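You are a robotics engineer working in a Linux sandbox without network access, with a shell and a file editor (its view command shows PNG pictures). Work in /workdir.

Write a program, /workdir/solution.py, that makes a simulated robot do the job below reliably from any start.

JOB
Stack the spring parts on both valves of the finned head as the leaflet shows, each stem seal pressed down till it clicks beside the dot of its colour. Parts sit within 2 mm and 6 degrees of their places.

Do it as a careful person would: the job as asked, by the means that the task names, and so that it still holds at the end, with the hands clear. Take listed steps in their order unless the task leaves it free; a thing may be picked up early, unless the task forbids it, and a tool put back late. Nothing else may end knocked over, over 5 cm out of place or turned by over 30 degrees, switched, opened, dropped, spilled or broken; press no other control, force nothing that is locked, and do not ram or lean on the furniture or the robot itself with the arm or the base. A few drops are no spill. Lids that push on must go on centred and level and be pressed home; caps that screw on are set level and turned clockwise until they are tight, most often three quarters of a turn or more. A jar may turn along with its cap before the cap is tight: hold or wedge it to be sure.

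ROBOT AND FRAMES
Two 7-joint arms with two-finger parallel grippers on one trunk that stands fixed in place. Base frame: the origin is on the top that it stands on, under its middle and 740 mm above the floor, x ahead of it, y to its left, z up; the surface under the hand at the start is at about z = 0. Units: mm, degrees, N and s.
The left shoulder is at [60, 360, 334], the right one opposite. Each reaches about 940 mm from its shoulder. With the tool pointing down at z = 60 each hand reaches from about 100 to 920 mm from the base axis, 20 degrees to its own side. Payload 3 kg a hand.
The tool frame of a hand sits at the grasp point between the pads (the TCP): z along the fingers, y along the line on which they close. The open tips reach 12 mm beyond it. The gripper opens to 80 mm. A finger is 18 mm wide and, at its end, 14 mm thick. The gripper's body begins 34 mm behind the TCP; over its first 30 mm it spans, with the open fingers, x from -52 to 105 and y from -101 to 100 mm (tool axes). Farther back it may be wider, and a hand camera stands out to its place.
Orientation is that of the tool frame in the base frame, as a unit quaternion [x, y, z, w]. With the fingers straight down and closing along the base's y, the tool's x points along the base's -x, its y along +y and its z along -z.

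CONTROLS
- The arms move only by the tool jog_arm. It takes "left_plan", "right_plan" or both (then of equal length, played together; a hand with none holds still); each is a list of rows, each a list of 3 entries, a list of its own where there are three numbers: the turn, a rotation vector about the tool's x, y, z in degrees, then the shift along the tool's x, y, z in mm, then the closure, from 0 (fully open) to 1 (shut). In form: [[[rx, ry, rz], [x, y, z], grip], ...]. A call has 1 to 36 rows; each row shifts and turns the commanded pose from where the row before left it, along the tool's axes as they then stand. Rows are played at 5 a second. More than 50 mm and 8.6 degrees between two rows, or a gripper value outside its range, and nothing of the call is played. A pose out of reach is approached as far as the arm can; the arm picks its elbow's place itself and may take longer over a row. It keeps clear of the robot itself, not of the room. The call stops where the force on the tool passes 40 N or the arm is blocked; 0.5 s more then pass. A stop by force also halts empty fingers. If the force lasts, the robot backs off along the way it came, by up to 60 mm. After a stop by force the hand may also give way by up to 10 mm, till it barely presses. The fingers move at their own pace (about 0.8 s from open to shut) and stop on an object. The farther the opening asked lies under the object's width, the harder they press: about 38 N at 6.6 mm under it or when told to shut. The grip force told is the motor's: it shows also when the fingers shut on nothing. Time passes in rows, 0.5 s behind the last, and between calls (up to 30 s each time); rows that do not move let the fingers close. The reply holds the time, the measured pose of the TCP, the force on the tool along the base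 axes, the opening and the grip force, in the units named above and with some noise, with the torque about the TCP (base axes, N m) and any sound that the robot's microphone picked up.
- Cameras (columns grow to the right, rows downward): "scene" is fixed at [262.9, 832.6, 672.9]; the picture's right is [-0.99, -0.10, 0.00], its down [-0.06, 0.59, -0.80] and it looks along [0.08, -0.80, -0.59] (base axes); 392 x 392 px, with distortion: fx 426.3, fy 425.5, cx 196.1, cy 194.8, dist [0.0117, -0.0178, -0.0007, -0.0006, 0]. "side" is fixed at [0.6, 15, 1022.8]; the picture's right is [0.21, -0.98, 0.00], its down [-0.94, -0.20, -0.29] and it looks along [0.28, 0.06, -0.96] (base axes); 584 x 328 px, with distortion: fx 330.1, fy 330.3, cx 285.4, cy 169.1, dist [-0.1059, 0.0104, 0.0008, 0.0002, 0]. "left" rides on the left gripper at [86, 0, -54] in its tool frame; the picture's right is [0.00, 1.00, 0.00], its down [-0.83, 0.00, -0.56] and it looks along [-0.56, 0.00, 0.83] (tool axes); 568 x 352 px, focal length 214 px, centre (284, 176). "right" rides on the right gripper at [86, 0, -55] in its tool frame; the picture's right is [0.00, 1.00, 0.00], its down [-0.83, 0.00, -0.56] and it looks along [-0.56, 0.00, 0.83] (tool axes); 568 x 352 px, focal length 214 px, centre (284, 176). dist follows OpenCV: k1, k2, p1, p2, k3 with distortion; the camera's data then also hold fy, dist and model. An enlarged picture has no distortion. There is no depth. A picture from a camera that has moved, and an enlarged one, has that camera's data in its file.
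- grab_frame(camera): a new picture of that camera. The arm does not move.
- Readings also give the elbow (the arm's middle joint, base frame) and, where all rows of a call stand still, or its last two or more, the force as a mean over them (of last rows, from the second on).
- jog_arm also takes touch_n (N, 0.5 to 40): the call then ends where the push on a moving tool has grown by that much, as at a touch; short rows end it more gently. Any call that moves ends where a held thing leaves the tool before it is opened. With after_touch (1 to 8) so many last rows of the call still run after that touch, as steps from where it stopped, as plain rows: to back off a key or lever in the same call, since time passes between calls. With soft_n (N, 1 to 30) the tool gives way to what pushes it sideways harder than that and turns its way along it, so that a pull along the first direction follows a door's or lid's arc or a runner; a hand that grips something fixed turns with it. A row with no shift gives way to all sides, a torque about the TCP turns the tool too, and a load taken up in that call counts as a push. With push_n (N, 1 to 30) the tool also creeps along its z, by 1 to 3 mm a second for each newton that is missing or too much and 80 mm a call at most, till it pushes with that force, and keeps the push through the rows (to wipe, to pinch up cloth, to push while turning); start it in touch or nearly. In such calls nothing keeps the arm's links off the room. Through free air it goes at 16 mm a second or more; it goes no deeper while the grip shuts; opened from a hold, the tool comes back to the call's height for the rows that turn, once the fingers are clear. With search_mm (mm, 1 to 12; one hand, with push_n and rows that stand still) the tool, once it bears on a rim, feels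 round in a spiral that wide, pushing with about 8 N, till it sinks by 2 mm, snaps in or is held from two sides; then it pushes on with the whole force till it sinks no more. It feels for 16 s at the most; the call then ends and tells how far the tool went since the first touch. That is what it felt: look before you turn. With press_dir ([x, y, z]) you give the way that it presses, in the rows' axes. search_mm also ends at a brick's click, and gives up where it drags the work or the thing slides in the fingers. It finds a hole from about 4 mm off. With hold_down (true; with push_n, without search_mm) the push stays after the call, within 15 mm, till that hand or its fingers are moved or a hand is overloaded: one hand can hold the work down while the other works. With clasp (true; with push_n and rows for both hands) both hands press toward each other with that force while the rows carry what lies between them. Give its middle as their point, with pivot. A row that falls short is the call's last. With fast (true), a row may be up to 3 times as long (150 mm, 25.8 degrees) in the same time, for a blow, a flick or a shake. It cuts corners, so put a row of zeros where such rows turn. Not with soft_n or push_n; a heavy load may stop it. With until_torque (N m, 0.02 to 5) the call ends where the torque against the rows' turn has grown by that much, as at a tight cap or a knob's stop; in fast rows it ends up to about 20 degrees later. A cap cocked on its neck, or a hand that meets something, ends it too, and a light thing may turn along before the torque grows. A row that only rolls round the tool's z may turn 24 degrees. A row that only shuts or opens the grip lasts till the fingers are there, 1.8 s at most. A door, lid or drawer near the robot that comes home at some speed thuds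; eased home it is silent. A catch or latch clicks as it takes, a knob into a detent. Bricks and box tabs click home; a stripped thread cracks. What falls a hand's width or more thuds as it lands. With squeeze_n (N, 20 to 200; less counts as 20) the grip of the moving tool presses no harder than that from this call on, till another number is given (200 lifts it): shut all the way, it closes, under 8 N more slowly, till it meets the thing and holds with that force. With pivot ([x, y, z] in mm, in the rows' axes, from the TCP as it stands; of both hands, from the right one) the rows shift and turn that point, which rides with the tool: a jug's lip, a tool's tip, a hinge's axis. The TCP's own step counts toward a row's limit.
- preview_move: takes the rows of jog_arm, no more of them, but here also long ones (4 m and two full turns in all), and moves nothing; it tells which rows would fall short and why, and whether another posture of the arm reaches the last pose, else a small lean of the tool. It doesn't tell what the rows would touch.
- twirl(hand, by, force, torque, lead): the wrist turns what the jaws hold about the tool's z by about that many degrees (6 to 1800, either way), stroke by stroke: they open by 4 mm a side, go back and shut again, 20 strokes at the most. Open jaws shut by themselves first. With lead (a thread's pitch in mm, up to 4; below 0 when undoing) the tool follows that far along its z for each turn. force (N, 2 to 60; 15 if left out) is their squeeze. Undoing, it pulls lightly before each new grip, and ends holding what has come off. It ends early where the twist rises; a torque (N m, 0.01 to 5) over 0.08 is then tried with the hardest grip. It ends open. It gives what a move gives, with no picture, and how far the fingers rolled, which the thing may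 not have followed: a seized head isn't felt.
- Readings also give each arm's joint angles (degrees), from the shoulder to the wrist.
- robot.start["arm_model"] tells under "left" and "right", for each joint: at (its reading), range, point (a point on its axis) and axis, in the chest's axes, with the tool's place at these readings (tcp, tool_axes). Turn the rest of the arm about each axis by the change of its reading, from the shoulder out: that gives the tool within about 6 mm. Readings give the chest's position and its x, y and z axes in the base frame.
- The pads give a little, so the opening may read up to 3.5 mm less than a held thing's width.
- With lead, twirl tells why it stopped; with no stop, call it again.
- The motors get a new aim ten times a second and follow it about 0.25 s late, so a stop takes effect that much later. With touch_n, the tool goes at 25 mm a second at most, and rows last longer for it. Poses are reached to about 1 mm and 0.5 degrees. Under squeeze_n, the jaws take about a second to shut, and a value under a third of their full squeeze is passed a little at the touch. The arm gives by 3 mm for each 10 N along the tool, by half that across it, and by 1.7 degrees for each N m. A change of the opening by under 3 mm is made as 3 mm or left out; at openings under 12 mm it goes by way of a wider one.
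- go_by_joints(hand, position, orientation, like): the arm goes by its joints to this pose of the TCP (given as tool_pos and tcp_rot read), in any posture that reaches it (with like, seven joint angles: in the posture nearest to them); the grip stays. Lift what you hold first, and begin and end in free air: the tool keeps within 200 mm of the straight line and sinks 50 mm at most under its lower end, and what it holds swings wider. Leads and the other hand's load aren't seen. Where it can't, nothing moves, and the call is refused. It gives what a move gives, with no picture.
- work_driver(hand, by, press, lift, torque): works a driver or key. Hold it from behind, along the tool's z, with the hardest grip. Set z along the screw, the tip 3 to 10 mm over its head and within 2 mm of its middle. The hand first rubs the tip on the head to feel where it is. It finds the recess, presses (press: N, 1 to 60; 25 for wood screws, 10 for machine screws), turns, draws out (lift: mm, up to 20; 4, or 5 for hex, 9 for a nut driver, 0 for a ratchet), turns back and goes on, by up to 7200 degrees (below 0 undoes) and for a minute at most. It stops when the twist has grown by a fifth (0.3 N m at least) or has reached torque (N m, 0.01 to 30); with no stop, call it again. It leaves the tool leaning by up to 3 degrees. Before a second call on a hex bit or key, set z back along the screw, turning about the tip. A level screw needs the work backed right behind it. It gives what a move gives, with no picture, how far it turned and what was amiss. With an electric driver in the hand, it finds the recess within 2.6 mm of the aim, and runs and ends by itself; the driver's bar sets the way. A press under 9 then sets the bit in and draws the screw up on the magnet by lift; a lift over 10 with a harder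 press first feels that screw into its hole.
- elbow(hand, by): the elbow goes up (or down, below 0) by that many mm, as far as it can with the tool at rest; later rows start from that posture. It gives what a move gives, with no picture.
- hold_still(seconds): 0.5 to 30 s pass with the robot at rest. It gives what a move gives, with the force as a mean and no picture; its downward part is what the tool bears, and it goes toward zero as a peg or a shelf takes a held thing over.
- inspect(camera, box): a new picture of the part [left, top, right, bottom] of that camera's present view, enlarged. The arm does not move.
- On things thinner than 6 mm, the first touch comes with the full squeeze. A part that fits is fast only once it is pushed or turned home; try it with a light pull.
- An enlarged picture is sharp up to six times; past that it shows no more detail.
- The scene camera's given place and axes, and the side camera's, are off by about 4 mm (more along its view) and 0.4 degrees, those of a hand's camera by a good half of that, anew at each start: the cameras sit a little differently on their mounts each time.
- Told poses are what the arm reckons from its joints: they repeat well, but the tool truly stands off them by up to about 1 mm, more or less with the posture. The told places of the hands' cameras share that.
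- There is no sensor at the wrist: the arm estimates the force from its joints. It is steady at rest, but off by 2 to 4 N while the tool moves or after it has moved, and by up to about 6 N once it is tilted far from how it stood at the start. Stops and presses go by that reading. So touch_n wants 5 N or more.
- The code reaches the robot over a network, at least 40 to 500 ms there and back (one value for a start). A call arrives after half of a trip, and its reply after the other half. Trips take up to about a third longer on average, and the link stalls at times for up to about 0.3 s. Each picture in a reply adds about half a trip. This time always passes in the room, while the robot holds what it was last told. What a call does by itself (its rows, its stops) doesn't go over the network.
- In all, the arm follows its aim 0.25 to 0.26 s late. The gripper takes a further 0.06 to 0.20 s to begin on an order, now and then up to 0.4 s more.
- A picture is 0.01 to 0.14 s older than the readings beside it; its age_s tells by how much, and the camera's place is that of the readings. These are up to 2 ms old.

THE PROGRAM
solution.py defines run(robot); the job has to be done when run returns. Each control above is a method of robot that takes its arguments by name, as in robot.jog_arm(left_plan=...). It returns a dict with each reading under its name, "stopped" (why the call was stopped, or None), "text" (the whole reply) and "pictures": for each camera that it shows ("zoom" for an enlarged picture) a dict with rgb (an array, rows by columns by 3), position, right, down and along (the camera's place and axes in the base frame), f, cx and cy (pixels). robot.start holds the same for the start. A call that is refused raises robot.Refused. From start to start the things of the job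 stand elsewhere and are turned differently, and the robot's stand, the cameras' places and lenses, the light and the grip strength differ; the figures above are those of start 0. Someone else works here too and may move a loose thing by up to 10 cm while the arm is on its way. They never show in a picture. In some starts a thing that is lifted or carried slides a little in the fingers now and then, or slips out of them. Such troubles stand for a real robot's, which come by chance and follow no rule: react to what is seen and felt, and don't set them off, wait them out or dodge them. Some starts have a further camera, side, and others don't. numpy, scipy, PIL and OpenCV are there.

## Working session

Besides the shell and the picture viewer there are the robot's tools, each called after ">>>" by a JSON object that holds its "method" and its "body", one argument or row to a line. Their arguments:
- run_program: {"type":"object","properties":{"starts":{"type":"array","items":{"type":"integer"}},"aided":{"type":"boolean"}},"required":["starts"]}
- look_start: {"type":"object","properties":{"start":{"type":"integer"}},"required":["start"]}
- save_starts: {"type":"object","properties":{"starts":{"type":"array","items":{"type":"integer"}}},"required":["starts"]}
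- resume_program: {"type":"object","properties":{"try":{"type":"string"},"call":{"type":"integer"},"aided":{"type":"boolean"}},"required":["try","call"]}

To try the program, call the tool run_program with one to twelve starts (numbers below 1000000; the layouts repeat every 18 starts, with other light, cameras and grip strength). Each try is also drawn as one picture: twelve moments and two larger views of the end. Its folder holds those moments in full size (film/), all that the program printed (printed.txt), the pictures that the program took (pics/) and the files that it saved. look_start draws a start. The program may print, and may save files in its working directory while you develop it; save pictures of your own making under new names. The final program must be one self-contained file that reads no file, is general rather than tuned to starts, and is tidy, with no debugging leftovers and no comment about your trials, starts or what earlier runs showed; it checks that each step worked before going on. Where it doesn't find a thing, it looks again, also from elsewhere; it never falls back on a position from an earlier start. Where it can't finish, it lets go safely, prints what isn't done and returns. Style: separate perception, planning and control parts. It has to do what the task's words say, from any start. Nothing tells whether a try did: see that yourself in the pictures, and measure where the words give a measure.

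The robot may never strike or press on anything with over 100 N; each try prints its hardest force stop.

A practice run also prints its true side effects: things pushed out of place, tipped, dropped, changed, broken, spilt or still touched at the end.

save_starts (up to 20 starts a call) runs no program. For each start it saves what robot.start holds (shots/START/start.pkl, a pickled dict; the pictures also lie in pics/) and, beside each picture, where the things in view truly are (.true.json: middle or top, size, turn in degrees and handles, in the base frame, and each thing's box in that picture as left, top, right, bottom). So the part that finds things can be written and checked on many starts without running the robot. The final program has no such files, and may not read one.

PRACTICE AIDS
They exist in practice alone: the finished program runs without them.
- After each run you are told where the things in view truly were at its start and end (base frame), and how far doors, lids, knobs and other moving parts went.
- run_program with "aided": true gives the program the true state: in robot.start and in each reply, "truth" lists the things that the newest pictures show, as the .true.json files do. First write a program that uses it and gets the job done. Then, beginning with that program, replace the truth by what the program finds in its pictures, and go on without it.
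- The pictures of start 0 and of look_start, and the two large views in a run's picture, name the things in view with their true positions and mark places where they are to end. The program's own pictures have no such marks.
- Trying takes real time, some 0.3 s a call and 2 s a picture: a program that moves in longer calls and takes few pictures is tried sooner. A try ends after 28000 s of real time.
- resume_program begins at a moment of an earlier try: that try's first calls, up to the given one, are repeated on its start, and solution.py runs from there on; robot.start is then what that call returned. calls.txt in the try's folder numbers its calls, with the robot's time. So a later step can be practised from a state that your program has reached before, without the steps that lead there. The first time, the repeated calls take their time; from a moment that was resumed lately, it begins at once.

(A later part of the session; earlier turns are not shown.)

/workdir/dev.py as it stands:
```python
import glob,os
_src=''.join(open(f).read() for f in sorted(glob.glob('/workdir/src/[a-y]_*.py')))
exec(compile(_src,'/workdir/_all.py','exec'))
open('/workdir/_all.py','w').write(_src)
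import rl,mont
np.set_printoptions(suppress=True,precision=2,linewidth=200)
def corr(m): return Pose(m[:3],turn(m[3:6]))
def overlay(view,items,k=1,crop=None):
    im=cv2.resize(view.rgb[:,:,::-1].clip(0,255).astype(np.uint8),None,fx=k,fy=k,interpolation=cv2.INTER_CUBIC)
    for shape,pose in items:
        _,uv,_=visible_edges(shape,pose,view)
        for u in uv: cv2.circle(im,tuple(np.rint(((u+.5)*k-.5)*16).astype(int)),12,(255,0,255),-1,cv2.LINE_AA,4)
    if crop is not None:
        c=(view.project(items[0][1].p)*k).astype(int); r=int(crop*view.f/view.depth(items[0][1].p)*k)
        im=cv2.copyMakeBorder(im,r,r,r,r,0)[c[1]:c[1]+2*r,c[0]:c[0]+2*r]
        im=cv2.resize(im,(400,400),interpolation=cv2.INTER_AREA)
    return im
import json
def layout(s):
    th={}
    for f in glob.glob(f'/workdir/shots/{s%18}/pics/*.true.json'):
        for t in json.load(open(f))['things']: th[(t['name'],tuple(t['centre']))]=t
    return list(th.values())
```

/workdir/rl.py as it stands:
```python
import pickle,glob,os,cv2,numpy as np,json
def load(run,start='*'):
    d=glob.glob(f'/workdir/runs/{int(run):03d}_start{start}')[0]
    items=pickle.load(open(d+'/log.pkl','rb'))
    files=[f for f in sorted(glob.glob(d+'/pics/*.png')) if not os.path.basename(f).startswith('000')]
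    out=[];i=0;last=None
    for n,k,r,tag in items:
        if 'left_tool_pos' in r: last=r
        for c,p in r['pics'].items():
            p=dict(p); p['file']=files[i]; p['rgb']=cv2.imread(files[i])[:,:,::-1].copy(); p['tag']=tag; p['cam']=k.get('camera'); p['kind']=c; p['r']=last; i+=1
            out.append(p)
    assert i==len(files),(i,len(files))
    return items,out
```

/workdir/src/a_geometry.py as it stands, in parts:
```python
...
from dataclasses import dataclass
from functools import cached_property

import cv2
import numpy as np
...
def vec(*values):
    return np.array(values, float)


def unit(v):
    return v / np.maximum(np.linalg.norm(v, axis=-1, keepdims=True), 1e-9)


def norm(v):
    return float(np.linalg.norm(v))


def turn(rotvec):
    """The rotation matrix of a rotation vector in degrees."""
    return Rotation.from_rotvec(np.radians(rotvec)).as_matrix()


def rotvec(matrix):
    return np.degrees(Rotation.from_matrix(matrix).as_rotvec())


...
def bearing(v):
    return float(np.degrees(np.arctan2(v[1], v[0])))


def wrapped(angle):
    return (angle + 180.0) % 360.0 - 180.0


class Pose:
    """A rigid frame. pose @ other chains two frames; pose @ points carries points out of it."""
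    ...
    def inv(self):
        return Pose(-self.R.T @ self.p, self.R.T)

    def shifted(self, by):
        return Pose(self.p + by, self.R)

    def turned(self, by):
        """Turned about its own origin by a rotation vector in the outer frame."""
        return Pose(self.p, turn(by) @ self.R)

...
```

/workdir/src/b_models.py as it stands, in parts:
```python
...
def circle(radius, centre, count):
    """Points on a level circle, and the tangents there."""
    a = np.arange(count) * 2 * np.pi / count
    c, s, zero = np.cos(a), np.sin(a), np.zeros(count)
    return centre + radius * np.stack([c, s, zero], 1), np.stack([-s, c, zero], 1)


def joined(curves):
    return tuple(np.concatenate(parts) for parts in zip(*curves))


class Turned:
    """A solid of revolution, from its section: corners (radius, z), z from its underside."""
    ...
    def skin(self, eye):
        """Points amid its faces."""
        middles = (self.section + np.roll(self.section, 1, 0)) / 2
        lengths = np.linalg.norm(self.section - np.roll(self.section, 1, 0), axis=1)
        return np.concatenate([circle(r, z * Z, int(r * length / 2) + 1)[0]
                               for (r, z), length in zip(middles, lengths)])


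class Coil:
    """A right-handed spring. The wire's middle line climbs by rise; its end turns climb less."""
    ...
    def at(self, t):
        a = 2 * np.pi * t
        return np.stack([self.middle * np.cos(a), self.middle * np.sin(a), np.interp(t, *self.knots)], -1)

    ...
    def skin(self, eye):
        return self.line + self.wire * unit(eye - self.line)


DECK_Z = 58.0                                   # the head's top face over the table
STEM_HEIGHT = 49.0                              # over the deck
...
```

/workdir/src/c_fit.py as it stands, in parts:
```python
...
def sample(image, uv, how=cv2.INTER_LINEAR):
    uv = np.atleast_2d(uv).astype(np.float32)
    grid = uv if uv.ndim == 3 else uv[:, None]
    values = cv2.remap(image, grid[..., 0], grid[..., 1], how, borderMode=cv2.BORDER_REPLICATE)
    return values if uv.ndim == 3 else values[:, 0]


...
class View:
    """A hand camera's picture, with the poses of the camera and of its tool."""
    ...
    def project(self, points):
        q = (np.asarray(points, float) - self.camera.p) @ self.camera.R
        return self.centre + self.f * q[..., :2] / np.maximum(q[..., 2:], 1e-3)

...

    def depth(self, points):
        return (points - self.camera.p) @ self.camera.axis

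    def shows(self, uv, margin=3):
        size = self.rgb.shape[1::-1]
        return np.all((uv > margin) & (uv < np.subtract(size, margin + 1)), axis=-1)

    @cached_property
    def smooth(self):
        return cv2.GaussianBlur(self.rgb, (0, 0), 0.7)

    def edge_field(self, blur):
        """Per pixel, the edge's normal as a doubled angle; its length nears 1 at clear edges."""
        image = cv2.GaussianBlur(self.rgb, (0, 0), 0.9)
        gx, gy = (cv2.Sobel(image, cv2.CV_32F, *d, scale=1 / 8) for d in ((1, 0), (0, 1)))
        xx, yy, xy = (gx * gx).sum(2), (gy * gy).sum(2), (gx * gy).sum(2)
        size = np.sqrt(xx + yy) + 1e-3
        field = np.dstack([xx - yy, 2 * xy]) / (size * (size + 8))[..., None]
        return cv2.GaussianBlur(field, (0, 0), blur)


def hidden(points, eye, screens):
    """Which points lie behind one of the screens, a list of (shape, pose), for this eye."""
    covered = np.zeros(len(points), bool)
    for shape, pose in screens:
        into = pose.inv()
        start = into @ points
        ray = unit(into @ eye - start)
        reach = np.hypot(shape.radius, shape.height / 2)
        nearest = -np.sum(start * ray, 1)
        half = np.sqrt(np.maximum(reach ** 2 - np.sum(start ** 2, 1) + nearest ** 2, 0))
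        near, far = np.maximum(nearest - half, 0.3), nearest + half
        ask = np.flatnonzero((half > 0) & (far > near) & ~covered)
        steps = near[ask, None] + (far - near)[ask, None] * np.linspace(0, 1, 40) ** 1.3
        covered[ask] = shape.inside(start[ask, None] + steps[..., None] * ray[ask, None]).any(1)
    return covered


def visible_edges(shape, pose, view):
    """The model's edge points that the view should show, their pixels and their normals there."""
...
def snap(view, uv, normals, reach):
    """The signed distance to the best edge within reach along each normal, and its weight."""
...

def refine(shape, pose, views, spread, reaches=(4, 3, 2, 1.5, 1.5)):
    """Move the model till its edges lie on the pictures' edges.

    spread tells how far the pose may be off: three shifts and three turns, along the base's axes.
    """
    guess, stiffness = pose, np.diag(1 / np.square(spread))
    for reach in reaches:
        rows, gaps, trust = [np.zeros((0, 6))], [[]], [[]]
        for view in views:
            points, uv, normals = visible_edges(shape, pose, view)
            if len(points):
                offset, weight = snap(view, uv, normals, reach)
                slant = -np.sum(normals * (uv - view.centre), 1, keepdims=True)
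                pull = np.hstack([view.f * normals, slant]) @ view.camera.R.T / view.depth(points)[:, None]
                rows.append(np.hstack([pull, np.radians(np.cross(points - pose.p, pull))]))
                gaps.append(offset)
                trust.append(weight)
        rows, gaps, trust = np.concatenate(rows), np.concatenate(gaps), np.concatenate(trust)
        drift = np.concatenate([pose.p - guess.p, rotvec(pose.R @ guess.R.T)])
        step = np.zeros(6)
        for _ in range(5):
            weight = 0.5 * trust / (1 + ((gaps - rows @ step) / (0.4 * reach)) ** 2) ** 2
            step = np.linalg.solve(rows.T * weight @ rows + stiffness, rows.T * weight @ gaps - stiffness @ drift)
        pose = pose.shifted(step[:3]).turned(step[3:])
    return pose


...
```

```bash
cd /workdir; python3 - <<'E'
s=open('src/b_models.py').read()
a=s.index('DECK_Z =')
s=s[:a]+'''class Boxes:
    """Boxes along the frame's axes, each as its ranges in x, y and z."""

    def __init__(self, ranges):
        ranges = np.sort(np.array(ranges, float), axis=2)
        self.middles, self.halves = ranges.mean(2), np.ptp(ranges, axis=2) / 2
        signs = np.array([(x, y, z) for x in (-1, 1) for y in (-1, 1) for z in (-1, 1)])
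        self.corners = (self.middles[:, None] + signs * self.halves[:, None]).reshape(-1, 3)
        self.radius, self.height = np.linalg.norm(self.corners, axis=1).max(), 0.0

    def inside(self, q):
        return np.all(np.abs(q[..., None, :] - self.middles) < self.halves, -1).any(-1)

    def distance(self, q):
        beyond = np.abs(q[..., None, :] - self.middles) - self.halves
        return (np.linalg.norm(np.maximum(beyond, 0), axis=-1) + np.minimum(beyond.max(-1), 0)).min(-1)


TIP = 12.3                                      # how far the finger tips reach beyond the TCP
FULL_OPENING = 80.0
HAND_BODY = [((-32, 32), (-102, 102), (-100, -34)),
             ((-53, 0), (-45, 45), (-100, -42)),
             ((0, 107), (-40, 40), (-110, -45)),
             ((-60, 60), (-60, 60), (-280, -100))]


def finger_boxes(opening):
    half = opening / 2
    return [box for side in (-1, 1) for box in (
        ((-9.5, 9.5), side * vec(half - 0.4, half + 14.5), (-7, TIP)),
        ((-11, 11), side * vec(half + 7, half + 28), (-37, -7)))]


DECK_Z = 58.0                                   # the head's top face over the table
STEM_TOP = 49.0                                 # over the deck
VALVES = {"red": vec(29, 0, 0), "green": vec(-29, 0, 0)}
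DOTS = {colour: valve + (0, -26, 0.15) for colour, valve in VALVES.items()}
LEAFLET_WIDTH, LEAFLET_TOP = 420.0, vec(135, 0, 265)    # its top, from the middle of its front foot
TRAY_FLOOR = 5.0


class Head:
    """The finned head: origin amid the deck, x from the green valve to the red one."""

    radius, height = 34.0, 100.0
    holes = [vec(x, y, -0.35) for x in (-48, 48) for y in (-27, 27)]

    def inside(self, q):
        r, z = np.hypot(np.abs(q[..., 0]) - VALVES["red"][0], q[..., 1]), q[..., 2]
        return (z > 0) & (z < STEM_TOP + 1) & (r < np.where(z < 15, 7, 4.5))

    def edges(self, eye, up):
        return joined([circle(5.3, dot, 48) for dot in DOTS.values()]
                      + [circle(2.97, hole, 20) for hole in self.holes])


HEAD = Head()


@dataclass(frozen=True)
class Kind:
    """A kind of part. Heights are those of its middle, unless they say otherwise."""
    name: str
    shape: object
    tint: object        # how well a colour (red over green, green over blue, lightness) suits it
    least_tint: float
    stock_z: float      # its height in its tray
    hold: float         # the TCP's height over its middle when it is gripped
    place: float        # its height over the deck when it is in place
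    entry: float        # its height over the deck when it comes to the first close fit


def seal_kind(colour, tint):
    section = [(6.1, 0), (7.47, 0), (7.47, 8.5), (7, 9.9), (6.2, 11.2), (5.75, 12), (3.55, 12), (3.55, 7), (6.1, 7)]
    return Kind(f"{colour} stem seal", Turned(section), tint, 0.25, stock_z=11, hold=8, place=13, entry=48)


SEAT = Kind("spring seat",
            Turned([(6.2, 0), (15.45, 0), (15.45, 2.5), (11.08, 2.5), (11.08, 4), (10.08, 5), (6.2, 5)]),
            lambda u, v, light: np.minimum(v - u, 0.9 - v + u), 0.08,
            stock_z=15.5, hold=8, place=2.5, entry=16.5)
SEALS = {"red": seal_kind("red", lambda u, v, light: u - 0.7 * np.abs(v)),
         "green": seal_kind("green", lambda u, v, light: -u + 0.3 * np.minimum(v, 0))}
INNER = Kind("inner spring", Coil(11, 35, 9.67, 1.0, 7.0, 32.15, 0.9, 1.47, shiny=True),
             lambda u, v, light: -np.abs(u) - np.abs(v), -0.45,
             stock_z=22.5, hold=10, place=22.5, entry=36.5)
OUTER = Kind("outer spring", Coil(15, 40, 13.09, 1.73, 5.6, 37.3, 1.08, 3.4),
             lambda u, v, light: np.minimum(-v, 0.1 - u), 0.2,
             stock_z=25, hold=12, place=22.5, entry=60)
RETAINER = Kind("spring retainer",
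                Turned([(3.9, 0), (8.5, 0), (8.5, 6), (14.43, 6), (14.43, 8.5), (14.05, 9), (5.13, 9)]),
                lambda u, v, light: -0.5 * light - u - np.abs(v + 0.1), 0.0,
                stock_z=15.5, hold=10, place=41, entry=53.5)

STEPS = [(kind or SEALS[colour], colour) for kind in (SEAT, None, INNER, OUTER, RETAINER) for colour in VALVES]

'''
open('src/b_models.py','w').write(s)

s=open('src/c_fit.py').read()
a=s.index('    def edge_field'); b=s.index('def hidden(')
s=s[:a]+'''    @cached_property
    def edge_field(self):
        """Per pixel, the edge's normal as a doubled angle; its length nears 1 at clear edges."""
        gx, gy = (cv2.Sobel(self.smooth, cv2.CV_32F, *d, scale=1 / 8) for d in ((1, 0), (0, 1)))
        xx, yy, xy = (gx * gx).sum(2), (gy * gy).sum(2), (gx * gy).sum(2)
        size = np.sqrt(xx + yy) + 1e-3
        return np.dstack([xx - yy, 2 * xy]) / (size * (size + 8))[..., None]

    @cached_property
    def colours(self):
        """Per pixel, the logarithms of red over green, of green over blue and of the lightness."""
        r, g, b = np.log(self.rgb + 12).transpose(2, 0, 1)
        return np.dstack([r - g, g - b, g - np.log(140, dtype=np.float32)])


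'''+s[b:]
s=s.replace('''    def shows(self''','''    def scale(self, point):
        """Pixels per mm at this point."""
        return self.f / max(self.depth(point), 1.0)

    def pull(self, points, directions):
        """How fast the points' pixels go along these picture directions as the points move."""
        slant = -np.sum(directions * (self.project(points) - self.centre), 1, keepdims=True)
        return np.hstack([self.f * directions, slant]) @ self.camera.R.T / self.depth(points)[:, None]

    def shows(self''')
a=s.index('def refine(')
s=s[:a]+'''def leeway(shift, turns, axes=np.eye(3)):
    """The covariance of a pose that may be off by these shifts and turns along the given axes."""
    both = np.kron(np.eye(2), axes)
    return both @ np.diag(np.square(np.concatenate([np.broadcast_to(shift, 3), np.broadcast_to(turns, 3)]))) @ both.T


def refine(shape, pose, views, guess, doubt):
    """Move the model till its edges lie on the pictures' edges; doubt is the guess's leeway."""
    stiffness = np.linalg.inv(doubt)
    for reach in (3.5, 3, 2.5, 2, 1.5, 1.5):
        rows, gaps, trust = [np.zeros((0, 6))], [[]], [[]]
        for view in views:
            points, uv, normals = visible_edges(shape, pose, view)
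            if len(points):
                offset, weight = snap(view, uv, normals, reach)
                pull = view.pull(points, normals)
                rows.append(np.hstack([pull, np.radians(np.cross(points - pose.p, pull))]))
                gaps.append(offset)
                trust.append(weight)
        rows, gaps, trust = np.concatenate(rows), np.concatenate(gaps), np.concatenate(trust)
        drift = np.concatenate([pose.p - guess.p, rotvec(pose.R @ guess.R.T)])
        step = np.zeros(6)
        for _ in range(5):
            weight = 0.3 * trust / (1 + ((gaps - rows @ step) / (0.5 * reach)) ** 2) ** 2
            step = np.linalg.solve(rows.T * weight @ rows + stiffness, rows.T * weight @ gaps - stiffness @ drift)
        pose = pose.shifted(step[:3]).turned(step[3:])
    return pose


def agreement(shape, pose, view):
    """From 0 to 1: how much of the model's visible edges the picture has, too."""
    _, uv, normals = visible_edges(shape, pose, view)
    if len(uv) < 25:
        return 0.0
    slack = max(1.0, 0.2 * view.scale(pose.p))
    offset, weight = snap(view, uv, normals, 1.5 * slack)
    field = sample(view.edge_field, uv + offset[:, None] * normals)
    aligned = np.sum(unit(field) * doubled(normals), 1)
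    return float(np.mean(weight * np.clip(aligned, 0, 1) ** 2 * np.exp(-(offset / slack) ** 2 / 2)))


def doubled(normals):
    return np.stack([normals[:, 0] ** 2 - normals[:, 1] ** 2, 2 * normals[:, 0] * normals[:, 1]], 1)


def slide(shape, guesses, view, reach, doubt):
    """Slide each guess over the picture by up to reach mm. Gives (score, pose, guess), best first."""
    scale = view.scale(guesses[0].p)
    shrink = min(1.0, 2.5 / scale)
    margin = int(reach * scale * shrink) + 1
    field = cv2.resize(view.edge_field, None, fx=shrink, fy=shrink, interpolation=cv2.INTER_AREA)
    field = np.pad(cv2.GaussianBlur(field, (0, 0), 0.7), [(margin, margin + 2)] * 2 + [(0, 0)])
    results = []
    for guess in guesses:
        _, uv, normals = visible_edges(shape, guess, view)
        if len(uv) < 25:
            continue
        cells = np.rint((uv + 0.5) * shrink - 0.5).astype(int)
        (left, top), (right, bottom) = cells.min(0), cells.max(0) + 1
        pattern = np.zeros((bottom - top, right - left, 2), np.float32)
        np.add.at(pattern, (cells[:, 1] - top, cells[:, 0] - left), doubled(normals) / len(uv))
        scores = cv2.matchTemplate(field[top:bottom + 2 * margin, left:right + 2 * margin], pattern, cv2.TM_CCORR)
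        _, score, _, best = cv2.minMaxLoc(scores)
        pull, spread = view.pull(np.tile(guess.p, (2, 1)), np.eye(2)), doubt[:3, :3]
        shift = spread @ pull.T @ np.linalg.solve(pull @ spread @ pull.T, (vec(*best) - margin) / shrink)
        results.append((score, guess.shifted(shift), guess))
    return sorted(results, key=lambda result: -result[0])


@dataclass
class Fit:
    pose: Pose
    score: float


def locate(shape, guesses, view, reach, doubt, tries=4):
    """The best fit of the model near any of the guesses."""
    best = Fit(guesses[0], 0.0)
    for _, pose, guess in slide(shape, guesses, view, reach, doubt)[:tries]:
        pose = refine(shape, pose, [view], guess, doubt)
        best = max(best, Fit(pose, agreement(shape, pose, view)), key=lambda fit: fit.score)
    return best


def spun(shape, pose):
    """The pose, turned about its own axis in all the ways in which the shape looks different."""
    return [pose.turned(pose.axis * spin) for spin in shape.spins]


def tint_of(kind, pose, view):
    """How well the colour on the model's visible faces suits the kind."""
    points = pose @ kind.shape.skin(pose.inv() @ view.camera.p)
    uv = view.project(points)
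    keep = view.shows(uv) & ~hidden(points, view.camera.p, [(kind.shape, pose)] + view.screens)
    return float(np.percentile(kind.tint(*sample(view.colours, uv[keep]).T), 60)) if keep.any() else -np.inf


class Map:
    """A picture's colours laid out on a level plane, in cells of CELL mm."""

    CELL = 2.0
    XS, YS = np.arange(60, 660, CELL), np.arange(-600, 600, CELL)

    def __init__(self, view, z):
        x, y = np.meshgrid(self.XS, self.YS, indexing="ij")
        self.view, self.points = view, np.dstack([x, y, np.full_like(x, z)])
        uv = view.project(self.points)
        self.seen = view.shows(uv)
        self.colours = sample(view.colours, uv).transpose(2, 0, 1)

    def spots(self, tint, radius, leaflet, count):
        """The places, in front of the leaflet, that suit the tint better than their surroundings do."""
        suit = tint(*self.colours).astype(np.float32)
        blurred = cv2.GaussianBlur(suit, (0, 0), 0.5 * radius / self.CELL)
        size = 2 * int(1.6 * radius / self.CELL) + 3
        contrast = blurred - cv2.morphologyEx(blurred, cv2.MORPH_OPEN, disc(size))
        contrast -= 0.5 * np.maximum(cv2.dilate(blurred, disc(size)) - blurred, 0)
        peaks = (contrast == cv2.dilate(contrast, disc(size))) & (contrast > 0.03) & self.seen
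        peaks &= ~on_leaflet(self.view, self.points, leaflet)
        order = np.argsort(-contrast[peaks])[:count]
        return self.points[peaks][order], contrast[peaks][order]


def disc(size):
    return cv2.getStructuringElement(cv2.MORPH_ELLIPSE, (size, size))


def on_leaflet(view, points, leaflet):
    """Which points are in line with the leaflet, whose drawings look like the parts."""
    eye, rays = leaflet.inv() @ view.camera.p, (points - view.camera.p) @ leaflet.R
    normal = np.cross(LEAFLET_TOP, Y)
    hits = eye - rays * ((eye @ normal) / np.minimum(rays @ normal, -1e-6))[..., None]
    return (hits[..., 2] > -3) & (np.abs(hits[..., 1]) < LEAFLET_WIDTH / 2 + 8) & (rays @ normal < 0)


def find_leaflet(view):
    """The leaflet's front foot: a straight step, as long as it is wide, from the table's colour to white."""
    plan = Map(view, 0.0)
    warmth = plan.colours[0] + plan.colours[1]
    white = np.clip(1 - 2 * warmth / np.median(warmth[plan.seen]), -1, 1).astype(np.float32)
    white *= plan.seen & (plan.colours[2] > -0.5)
    x, y = np.meshgrid(*[np.arange(-260, 261, Map.CELL)] * 2, indexing="ij")
    best = Fit(None, 0.45)
    for angle in np.arange(-45, 46, 1.5):
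        frame = turn(Z * angle)
        back, along = x * frame[0, 0] + y * frame[1, 0], np.abs(x * frame[0, 1] + y * frame[1, 1])
        behind, within = (back > 0) & (back < 8), along < LEAFLET_WIDTH / 2
        paper = behind & within
        table = (back < 0) & (back > -8) & within | behind & ~within & (along < LEAFLET_WIDTH / 2 + 45)
        pattern = (paper / paper.sum() - table / table.sum()).astype(np.float32) / 2
        _, score, _, (col, row) = cv2.minMaxLoc(cv2.filter2D(white, -1, pattern, borderType=cv2.BORDER_CONSTANT))
        if score > best.score:
            best = Fit(Pose(plan.points[row, col], frame), score)
    return best.pose


def head_guesses(view, leaflet):
    """Poses of the head from pairs of a red and a green spot that lie as far apart as its dots."""
    plan = Map(view, DECK_Z)
    spots = [zip(*plan.spots(SEALS[colour].tint, 5.3, leaflet, 12)) for colour in ("red", "green")]
    pairs = []
    for (red, a), (green, b) in product(*spots):
        misfit = abs(norm(red - green) - norm(DOTS["red"] - DOTS["green"]))
        if misfit < 6:
            frame = turn(Z * bearing(red - green))
            middle = (red + green) / 2 - frame @ (DOTS["red"] + DOTS["green"]) / 2
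            pairs.append((min(a, b) / (1 + (misfit / 4) ** 2), Pose(middle, frame)))
    return [pose for _, pose in sorted(pairs, key=lambda pair: -pair[0])]


def fit_head(view, guess, reach):
    guesses = [guess.turned(Z * angle) for angle in np.arange(-0.6 * reach, 0.6 * reach + 0.1, 1.5)]
    fit = locate(HEAD, guesses, view, reach, leeway((20, 20, 1.5), (0.01, 0.01, 5)), tries=2)
    return fit.pose if fit.score > 0.45 else None


def calibrate(sightings):
    """Where a hand's camera truly sits, from sightings (view, head) of the head standing still.

    Gives the correction to the told camera pose, and how far in mm the sightings still disagree.
    """
    dots = np.array(list(DOTS.values()))
    seen = [(view, view.project(head @ dots), view.scale(head.p)) for view, head in sightings]

    def misfits(x):
        correction, head = Pose(x[:3], turn(x[3:6])), Pose((x[6], x[7], DECK_Z), turn(Z * x[8]))
        gaps = []
        for view, uv, scale in seen:
            q = (view.told @ correction).inv() @ (head @ dots)
            gaps.append((view.centre + view.f * q[:, :2] / q[:, 2:] - uv).ravel() / scale)
        return np.concatenate(gaps)

    head = sightings[-1][1]
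    start = vec(0, 0, 0, 0, 0, 0, head.p[0], head.p[1], bearing(head.R[:, 0]))
    x = least_squares(lambda x: np.concatenate([misfits(x) / 0.12, x[:3] / 2.5, x[3:6] / 0.25]), start).x
    return Pose(x[:3], turn(x[3:6])), float(np.sqrt(np.mean(misfits(x) ** 2)))

'''
open('src/c_fit.py','w').write(s)
s=open('src/a_geometry.py').read()
s=s.replace("from functools import cached_property\n","from functools import cached_property\nfrom itertools import product\n")
open('src/a_geometry.py','w').write(s)
E
cat > t_c.py <<'E'
from dev import *
import time
KINDS=[SEAT,SEALS['red'],SEALS['green'],INNER,OUTER,RETAINER]
for s in (3,6,9,13,15):
    it,P=rl.load(9,s); L=layout(s)
    for p in P:
        if not p['tag'].endswith('survey') or p['kind']=='zoom': continue
        v=View(p,Pose()); t0=time.time(); lf=find_leaflet(v); t1=time.time()
        t=[t for t in L if t['name']=='spring leaflet'][0]; fr=turn(Z*(t['yaw']+90)); e=np.array(t['centre'])-fr@[96.5,0,133]
        hg=head_guesses(v,lf); th=[t for t in L if t['name']=='finned head'][0]
        print(s,p['cam'],'leaflet err',(lf.p-e)@fr,round(bearing(lf.R[:,0])-t['yaw']-90,1),'%.1fs'%(t1-t0),'head',[(h.p[:2]-th['centre'][:2],round(wrapped(bearing(h.R[:,0])-th['yaw']),1)) for h in hg])
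        out=''
        for k in KINDS:
            pts,c=Map(v,k.stock_z).spots(k.tint,k.shape.radius,lf,7); T=np.array([t['centre'] for t in L if t['name']==k.name]).reshape(-1,3)
            out+='   '+k.name[:9]+':'+' '.join(('[%.2f|%.0f]'%(b,d) if d<15 else '%.2f'%b) for q,b in zip(pts,c) for d in [np.linalg.norm(T-q,axis=1).min() if len(T) else 99])+'\n'
        if p['cam']=='right' or s==15: print(out,end='')
E
python3 t_c.py
```

```text
3 right leaflet err [2.13 0.39 0.  ] -1.0 0.5s head [(array([-0.19,  2.08]), -0.2), (array([ -36.7 , -212.31]), 51.2), (array([ -14.73, -258.94]), -161.8), (array([ -11.03, -267.38]), -178.3), (array([ -22.02, -211.1 ]), 54.6), (array([  -0.76, -270.9 ]), -134.8), (array([ -14.68, -194.14]), 27.9), (array([ -67.38, -231.03]), 132.3), (array([ -23.27, -280.94]), -154.2), (array([ -20.14, -234.33]), 31.2), (array([ -76.93, -223.92]), 116.2), (array([ -29.83, -265.64]), 177.4), (array([ -73.76, -205.92]), 129.7)]
   spring se:0.31 0.28 0.24 0.22 0.22 0.17 0.15
   red stem :0.42 0.27 0.21 0.20 0.19 0.18 [0.18|3]
   green ste:0.34 0.22 0.21 0.20 0.16 0.15 0.15
   inner spr:[0.79|7] [0.76|5] 0.49 0.48 0.42 0.38 0.27
   outer spr:[0.91|6] [0.86|3] 0.61 0.61 0.19 0.16 0.15
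   spring re:1.18 1.09 0.83 0.81 [0.58|5] [0.51|5] 0.38
3 left leaflet err [1.21 6.65 0.  ] -1.0 0.4s head [(array([1.13, 3.95]), -0.9), (array([ -13.74, -210.51]), 41.7), (array([ -68.08, -227.81]), 134.2), (array([ -17.04, -266.75]), -140.2), (array([ -76.74, -222.68]), 120.1), (array([ -12.13, -257.99]), -156.1), (array([   3.99, -268.52]), -128.0), (array([ -73.27, -202.33]), 133.0), (array([ -23., -277.]), -158.0), (array([ -15.4, -193.8]), -121.1), (array([  -5.5 , -196.12]), 16.5), (array([ -18.94, -231.47]), 33.0), (array([ -41.84, -226.19]), 62.4), (array([ -26.81, -266.46]), -177.8), (array([ -27.15, -186.33]), -145.0)]
6 right leaflet err [6.02 6.38 0.  ] -0.5 0.5s head [(array([ 3., -1.]), 0.0), (array([ -26.53, -265.83]), -75.5), (array([ -15.79, -307.94]), 86.1), (array([   4.02, -321.9 ]), 122.6), (array([ -79.12, -266.46]), 39.3), (array([   1.78, -307.2 ]), 146.9), (array([ -16.62, -307.29]), 121.0), (array([ -21.39, -239.07]), -73.5), (array([ -10.24, -298.11]), 105.1), (array([ -32.63, -274.74]), -63.4), (array([ -30.95, -263.81]), 46.3), (array([ -43.79, -257.03]), -43.7), (array([ -41.78, -261.2 ]), 33.1), (array([ -22.24, -318.11]), 105.1), (array([  -5.61, -281.33]), 132.0), (array([ -85.37, -284.25]), 30.7)]
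   spring se:0.20 0.19 0.19 0.17 [0.15|5] [0.14|3] 0.14
   red stem :0.37 0.31 0.27 0.27 [0.26|3] 0.24 0.22
   green ste:0.31 0.29 0.28 0.27 0.20 0.20 [0.16|3]
   inner spr:[0.85|5] [0.84|9] 0.60 0.52 0.49 0.46 0.30
   outer spr:[0.97|2] [0.94|4] 0.68 0.66 0.21 0.20 0.19
   spring re:1.26 1.22 0.93 0.86 [0.68|4] [0.63|4] 0.36
6 left leaflet err [ 3.12 -0.22  0.  ] -0.5 0.4s head [(array([ 1., -1.]), 0.0), (array([ -29.31, -265.78]), -76.0), (array([ -22.  , -306.07]), 117.5), (array([ -77.44, -296.28]), 47.9), (array([ -45.78, -258.8 ]), -33.1), (array([ -55.5 , -274.38]), -34.2), (array([  -1.71, -211.62]), -149.0), (array([ -29.73, -256.3 ]), -52.8), (array([  -2.52, -306.65]), 145.7), (array([ -49.57, -256.88]), -41.2), (array([   1.57, -307.12]), 138.8), (array([ -35.28, -276.08]), -61.8), (array([ -88.92, -298.28]), 28.2)]
9 right leaflet err [ 0.75 -7.34  0.  ] 0.5 0.4s head [(array([ 1.31, -0.22]), 0.0), (array([  71.79, -287.94]), -10.1), (array([  58.45, -222.24]), 173.9), (array([  54., -288.]), -14.0), (array([  20.05, -215.87]), -126.9), (array([  26.15, -225.23]), -110.1), (array([  80.68, -233.14]), 160.1), (array([  60.05, -270.58]), -38.9), (array([  25.28, -199.19]), -112.4), (array([  65.8 , -288.78]), -47.1), (array([  44.8 , -274.53]), -61.6), (array([  47.53, -295.9 ]), -30.7)]
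   spring se:0.33 0.31 0.29 0.28 0.25 0.22 0.19
   red stem :0.55 0.27 0.26 0.22 0.19 0.17 0.16
   green ste:0.35 0.32 0.28 0.25 0.17 0.16 0.15
   inner spr:[0.75|1] [0.68|2] 0.52 0.42 0.41 0.39 0.26
   outer spr:[0.82|4] [0.82|5] 0.53 0.52 0.18 0.17 0.16
   spring re:1.02 0.97 0.72 0.71 [0.58|1] [0.53|1] 0.38
9 left leaflet err [ 1.17 -1.35  0.  ] 0.5 0.4s head [(array([ 3.31, -0.22]), 0.0), (array([  59.32, -218.26]), 174.1), (array([  81.77, -227.15]), 159.9), (array([  65.15, -283.34]), -48.8), (array([  70., -286.]), -14.0), (array([  58.56, -236.28]), -56.1), (array([  74.15, -205.23]), -110.1), (array([  85.83, -237.36]), 141.4), (array([  20.86, -213.34]), -125.8), (array([  67.13, -258.84]), -20.3), (array([  51.36, -229.27]), -169.9), (array([  77.94, -272.02]), 8.5), (array([  27.08, -222.01]), -108.4)]
13 right leaflet err [-1.43 -3.78 -0.  ] 0.0 0.4s head [(array([-1., -4.]), 0.0), (array([  36.43, -281.6 ]), -100.1), (array([  46.44, -272.77]), -82.4), (array([  -8.74, -216.68]), -171.9), (array([  23.32, -265.86]), -95.9), (array([  46.23, -212.15]), 96.1), (array([  50.49, -179.76]), 47.7), (array([  29.27, -214.1 ]), -13.6), (array([  20.5 , -203.43]), 109.1), (array([  41.93, -209.98]), -88.0), (array([  33.16, -228.01]), 91.8), (array([  67.2 , -223.53]), -42.4), (array([  14.2 , -215.62]), 124.7), (array([ -17.53, -206.09]), 169.1), (array([  32.24, -265.68]), -127.3), (array([  35.53, -258.9 ]), -106.7), (array([  35.19, -198.46]), -109.8), (array([  98.7 , -205.05]), 8.7), (array([  43.76, -196.08]), 17.7), (array([  35.01, -151.08]), 94.4)]
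   spring se:[0.18|9] [0.16|9] 0.14 0.14 0.13 0.13 0.12
   red stem :0.65 0.37 0.37 0.23 0.22 0.22 0.16
   green ste:0.56 0.27 0.23 0.23 0.22 0.19 0.18
   inner spr:[1.02|7] [0.96|4] 0.61 0.56 0.43 0.43 0.31
   outer spr:[1.09|3] [1.03|3] 0.78 0.76 0.26 0.22 0.22
   spring re:1.30 1.26 1.04 1.02 [0.71|3] [0.60|4] 0.33
13 left leaflet err [ 2.96 -0.22 -0.  ] 0.0 0.4s head [(array([ 91., -48.]), 0.0), (array([  44.7 , -228.31]), 60.8), (array([  16.58, -219.37]), 123.7), (array([  28.13, -281.99]), -91.9), (array([  49.32, -213.26]), 98.1), (array([  32.44, -264.77]), -82.4), (array([  35.5 , -228.12]), 95.5), (array([  47.67, -270.95]), -86.3), (array([  23.09, -275.32]), -103.1), (array([ 101.57, -203.27]), 10.5), (array([  37.22, -269.67]), -71.6), (array([  37.35, -197.85]), -107.1), (array([  43.73, -218.64]), 77.3), (array([  53.76, -271.68]), -52.7), (array([  40.27, -261.36]), -102.7), (array([  23.04, -264.94]), -122.5)]
15 right leaflet err [-2.52 -2.19 -0.  ] 0.0 0.4s head [(array([   1.63, -295.26]), 21.6), (array([-4.15, -0.93]), -0.9), (array([ -15.48, -236.42]), -166.0), (array([ -18.39, -216.1 ]), 109.8), (array([ -13.2 , -197.62]), 140.3)]
   spring se:0.33 0.31 0.25 0.24 0.23 0.22 0.16
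   red stem :0.35 0.24 0.22 0.19 0.18 0.17 0.17
   green ste:0.26 0.21 0.17 0.13 0.12 0.12 0.12
   inner spr:[0.77|4] [0.74|3] 0.43 0.43 0.43 0.41 0.18
   outer spr:[0.91|4] [0.85|3] 0.61 0.59 0.17 0.15 0.14
   spring re:1.04 1.01 0.84 0.81 [0.50|5] [0.43|4] 0.32
15 left leaflet err [ 1.37  0.02 -0.  ] 0.0 0.4s head [(array([ -23.96, -259.25]), -167.2), (array([   1.78, -300.05]), 27.0), (array([ -27.63, -293.26]), -31.6), (array([-2.27, -0.94]), -1.2), (array([ -76.17, -230.53]), -80.5), (array([ -17.87, -285.84]), -11.3), (array([ -15.48, -240.42]), -166.0), (array([ -39.49, -211.76]), -142.7), (array([  -5.76, -239.1 ]), 151.8), (array([ -19.33, -242.85]), -82.0)]
   spring se:0.25 0.24 0.21 0.18 0.18 0.18 [0.13|6]
   red stem :0.41 0.23 0.22 0.22 0.18 0.18 0.17
   green ste:0.26 0.25 0.21 0.19 0.18 0.14 0.13
   inner spr:[0.86|5] [0.84|4] 0.57 0.53 0.41 0.36 0.27
   outer spr:[0.94|4] [0.89|3] 0.67 0.64 0.20 0.16 0.15
   spring re:1.20 1.10 0.94 0.91 [0.59|4] [0.50|4] 0.34
```

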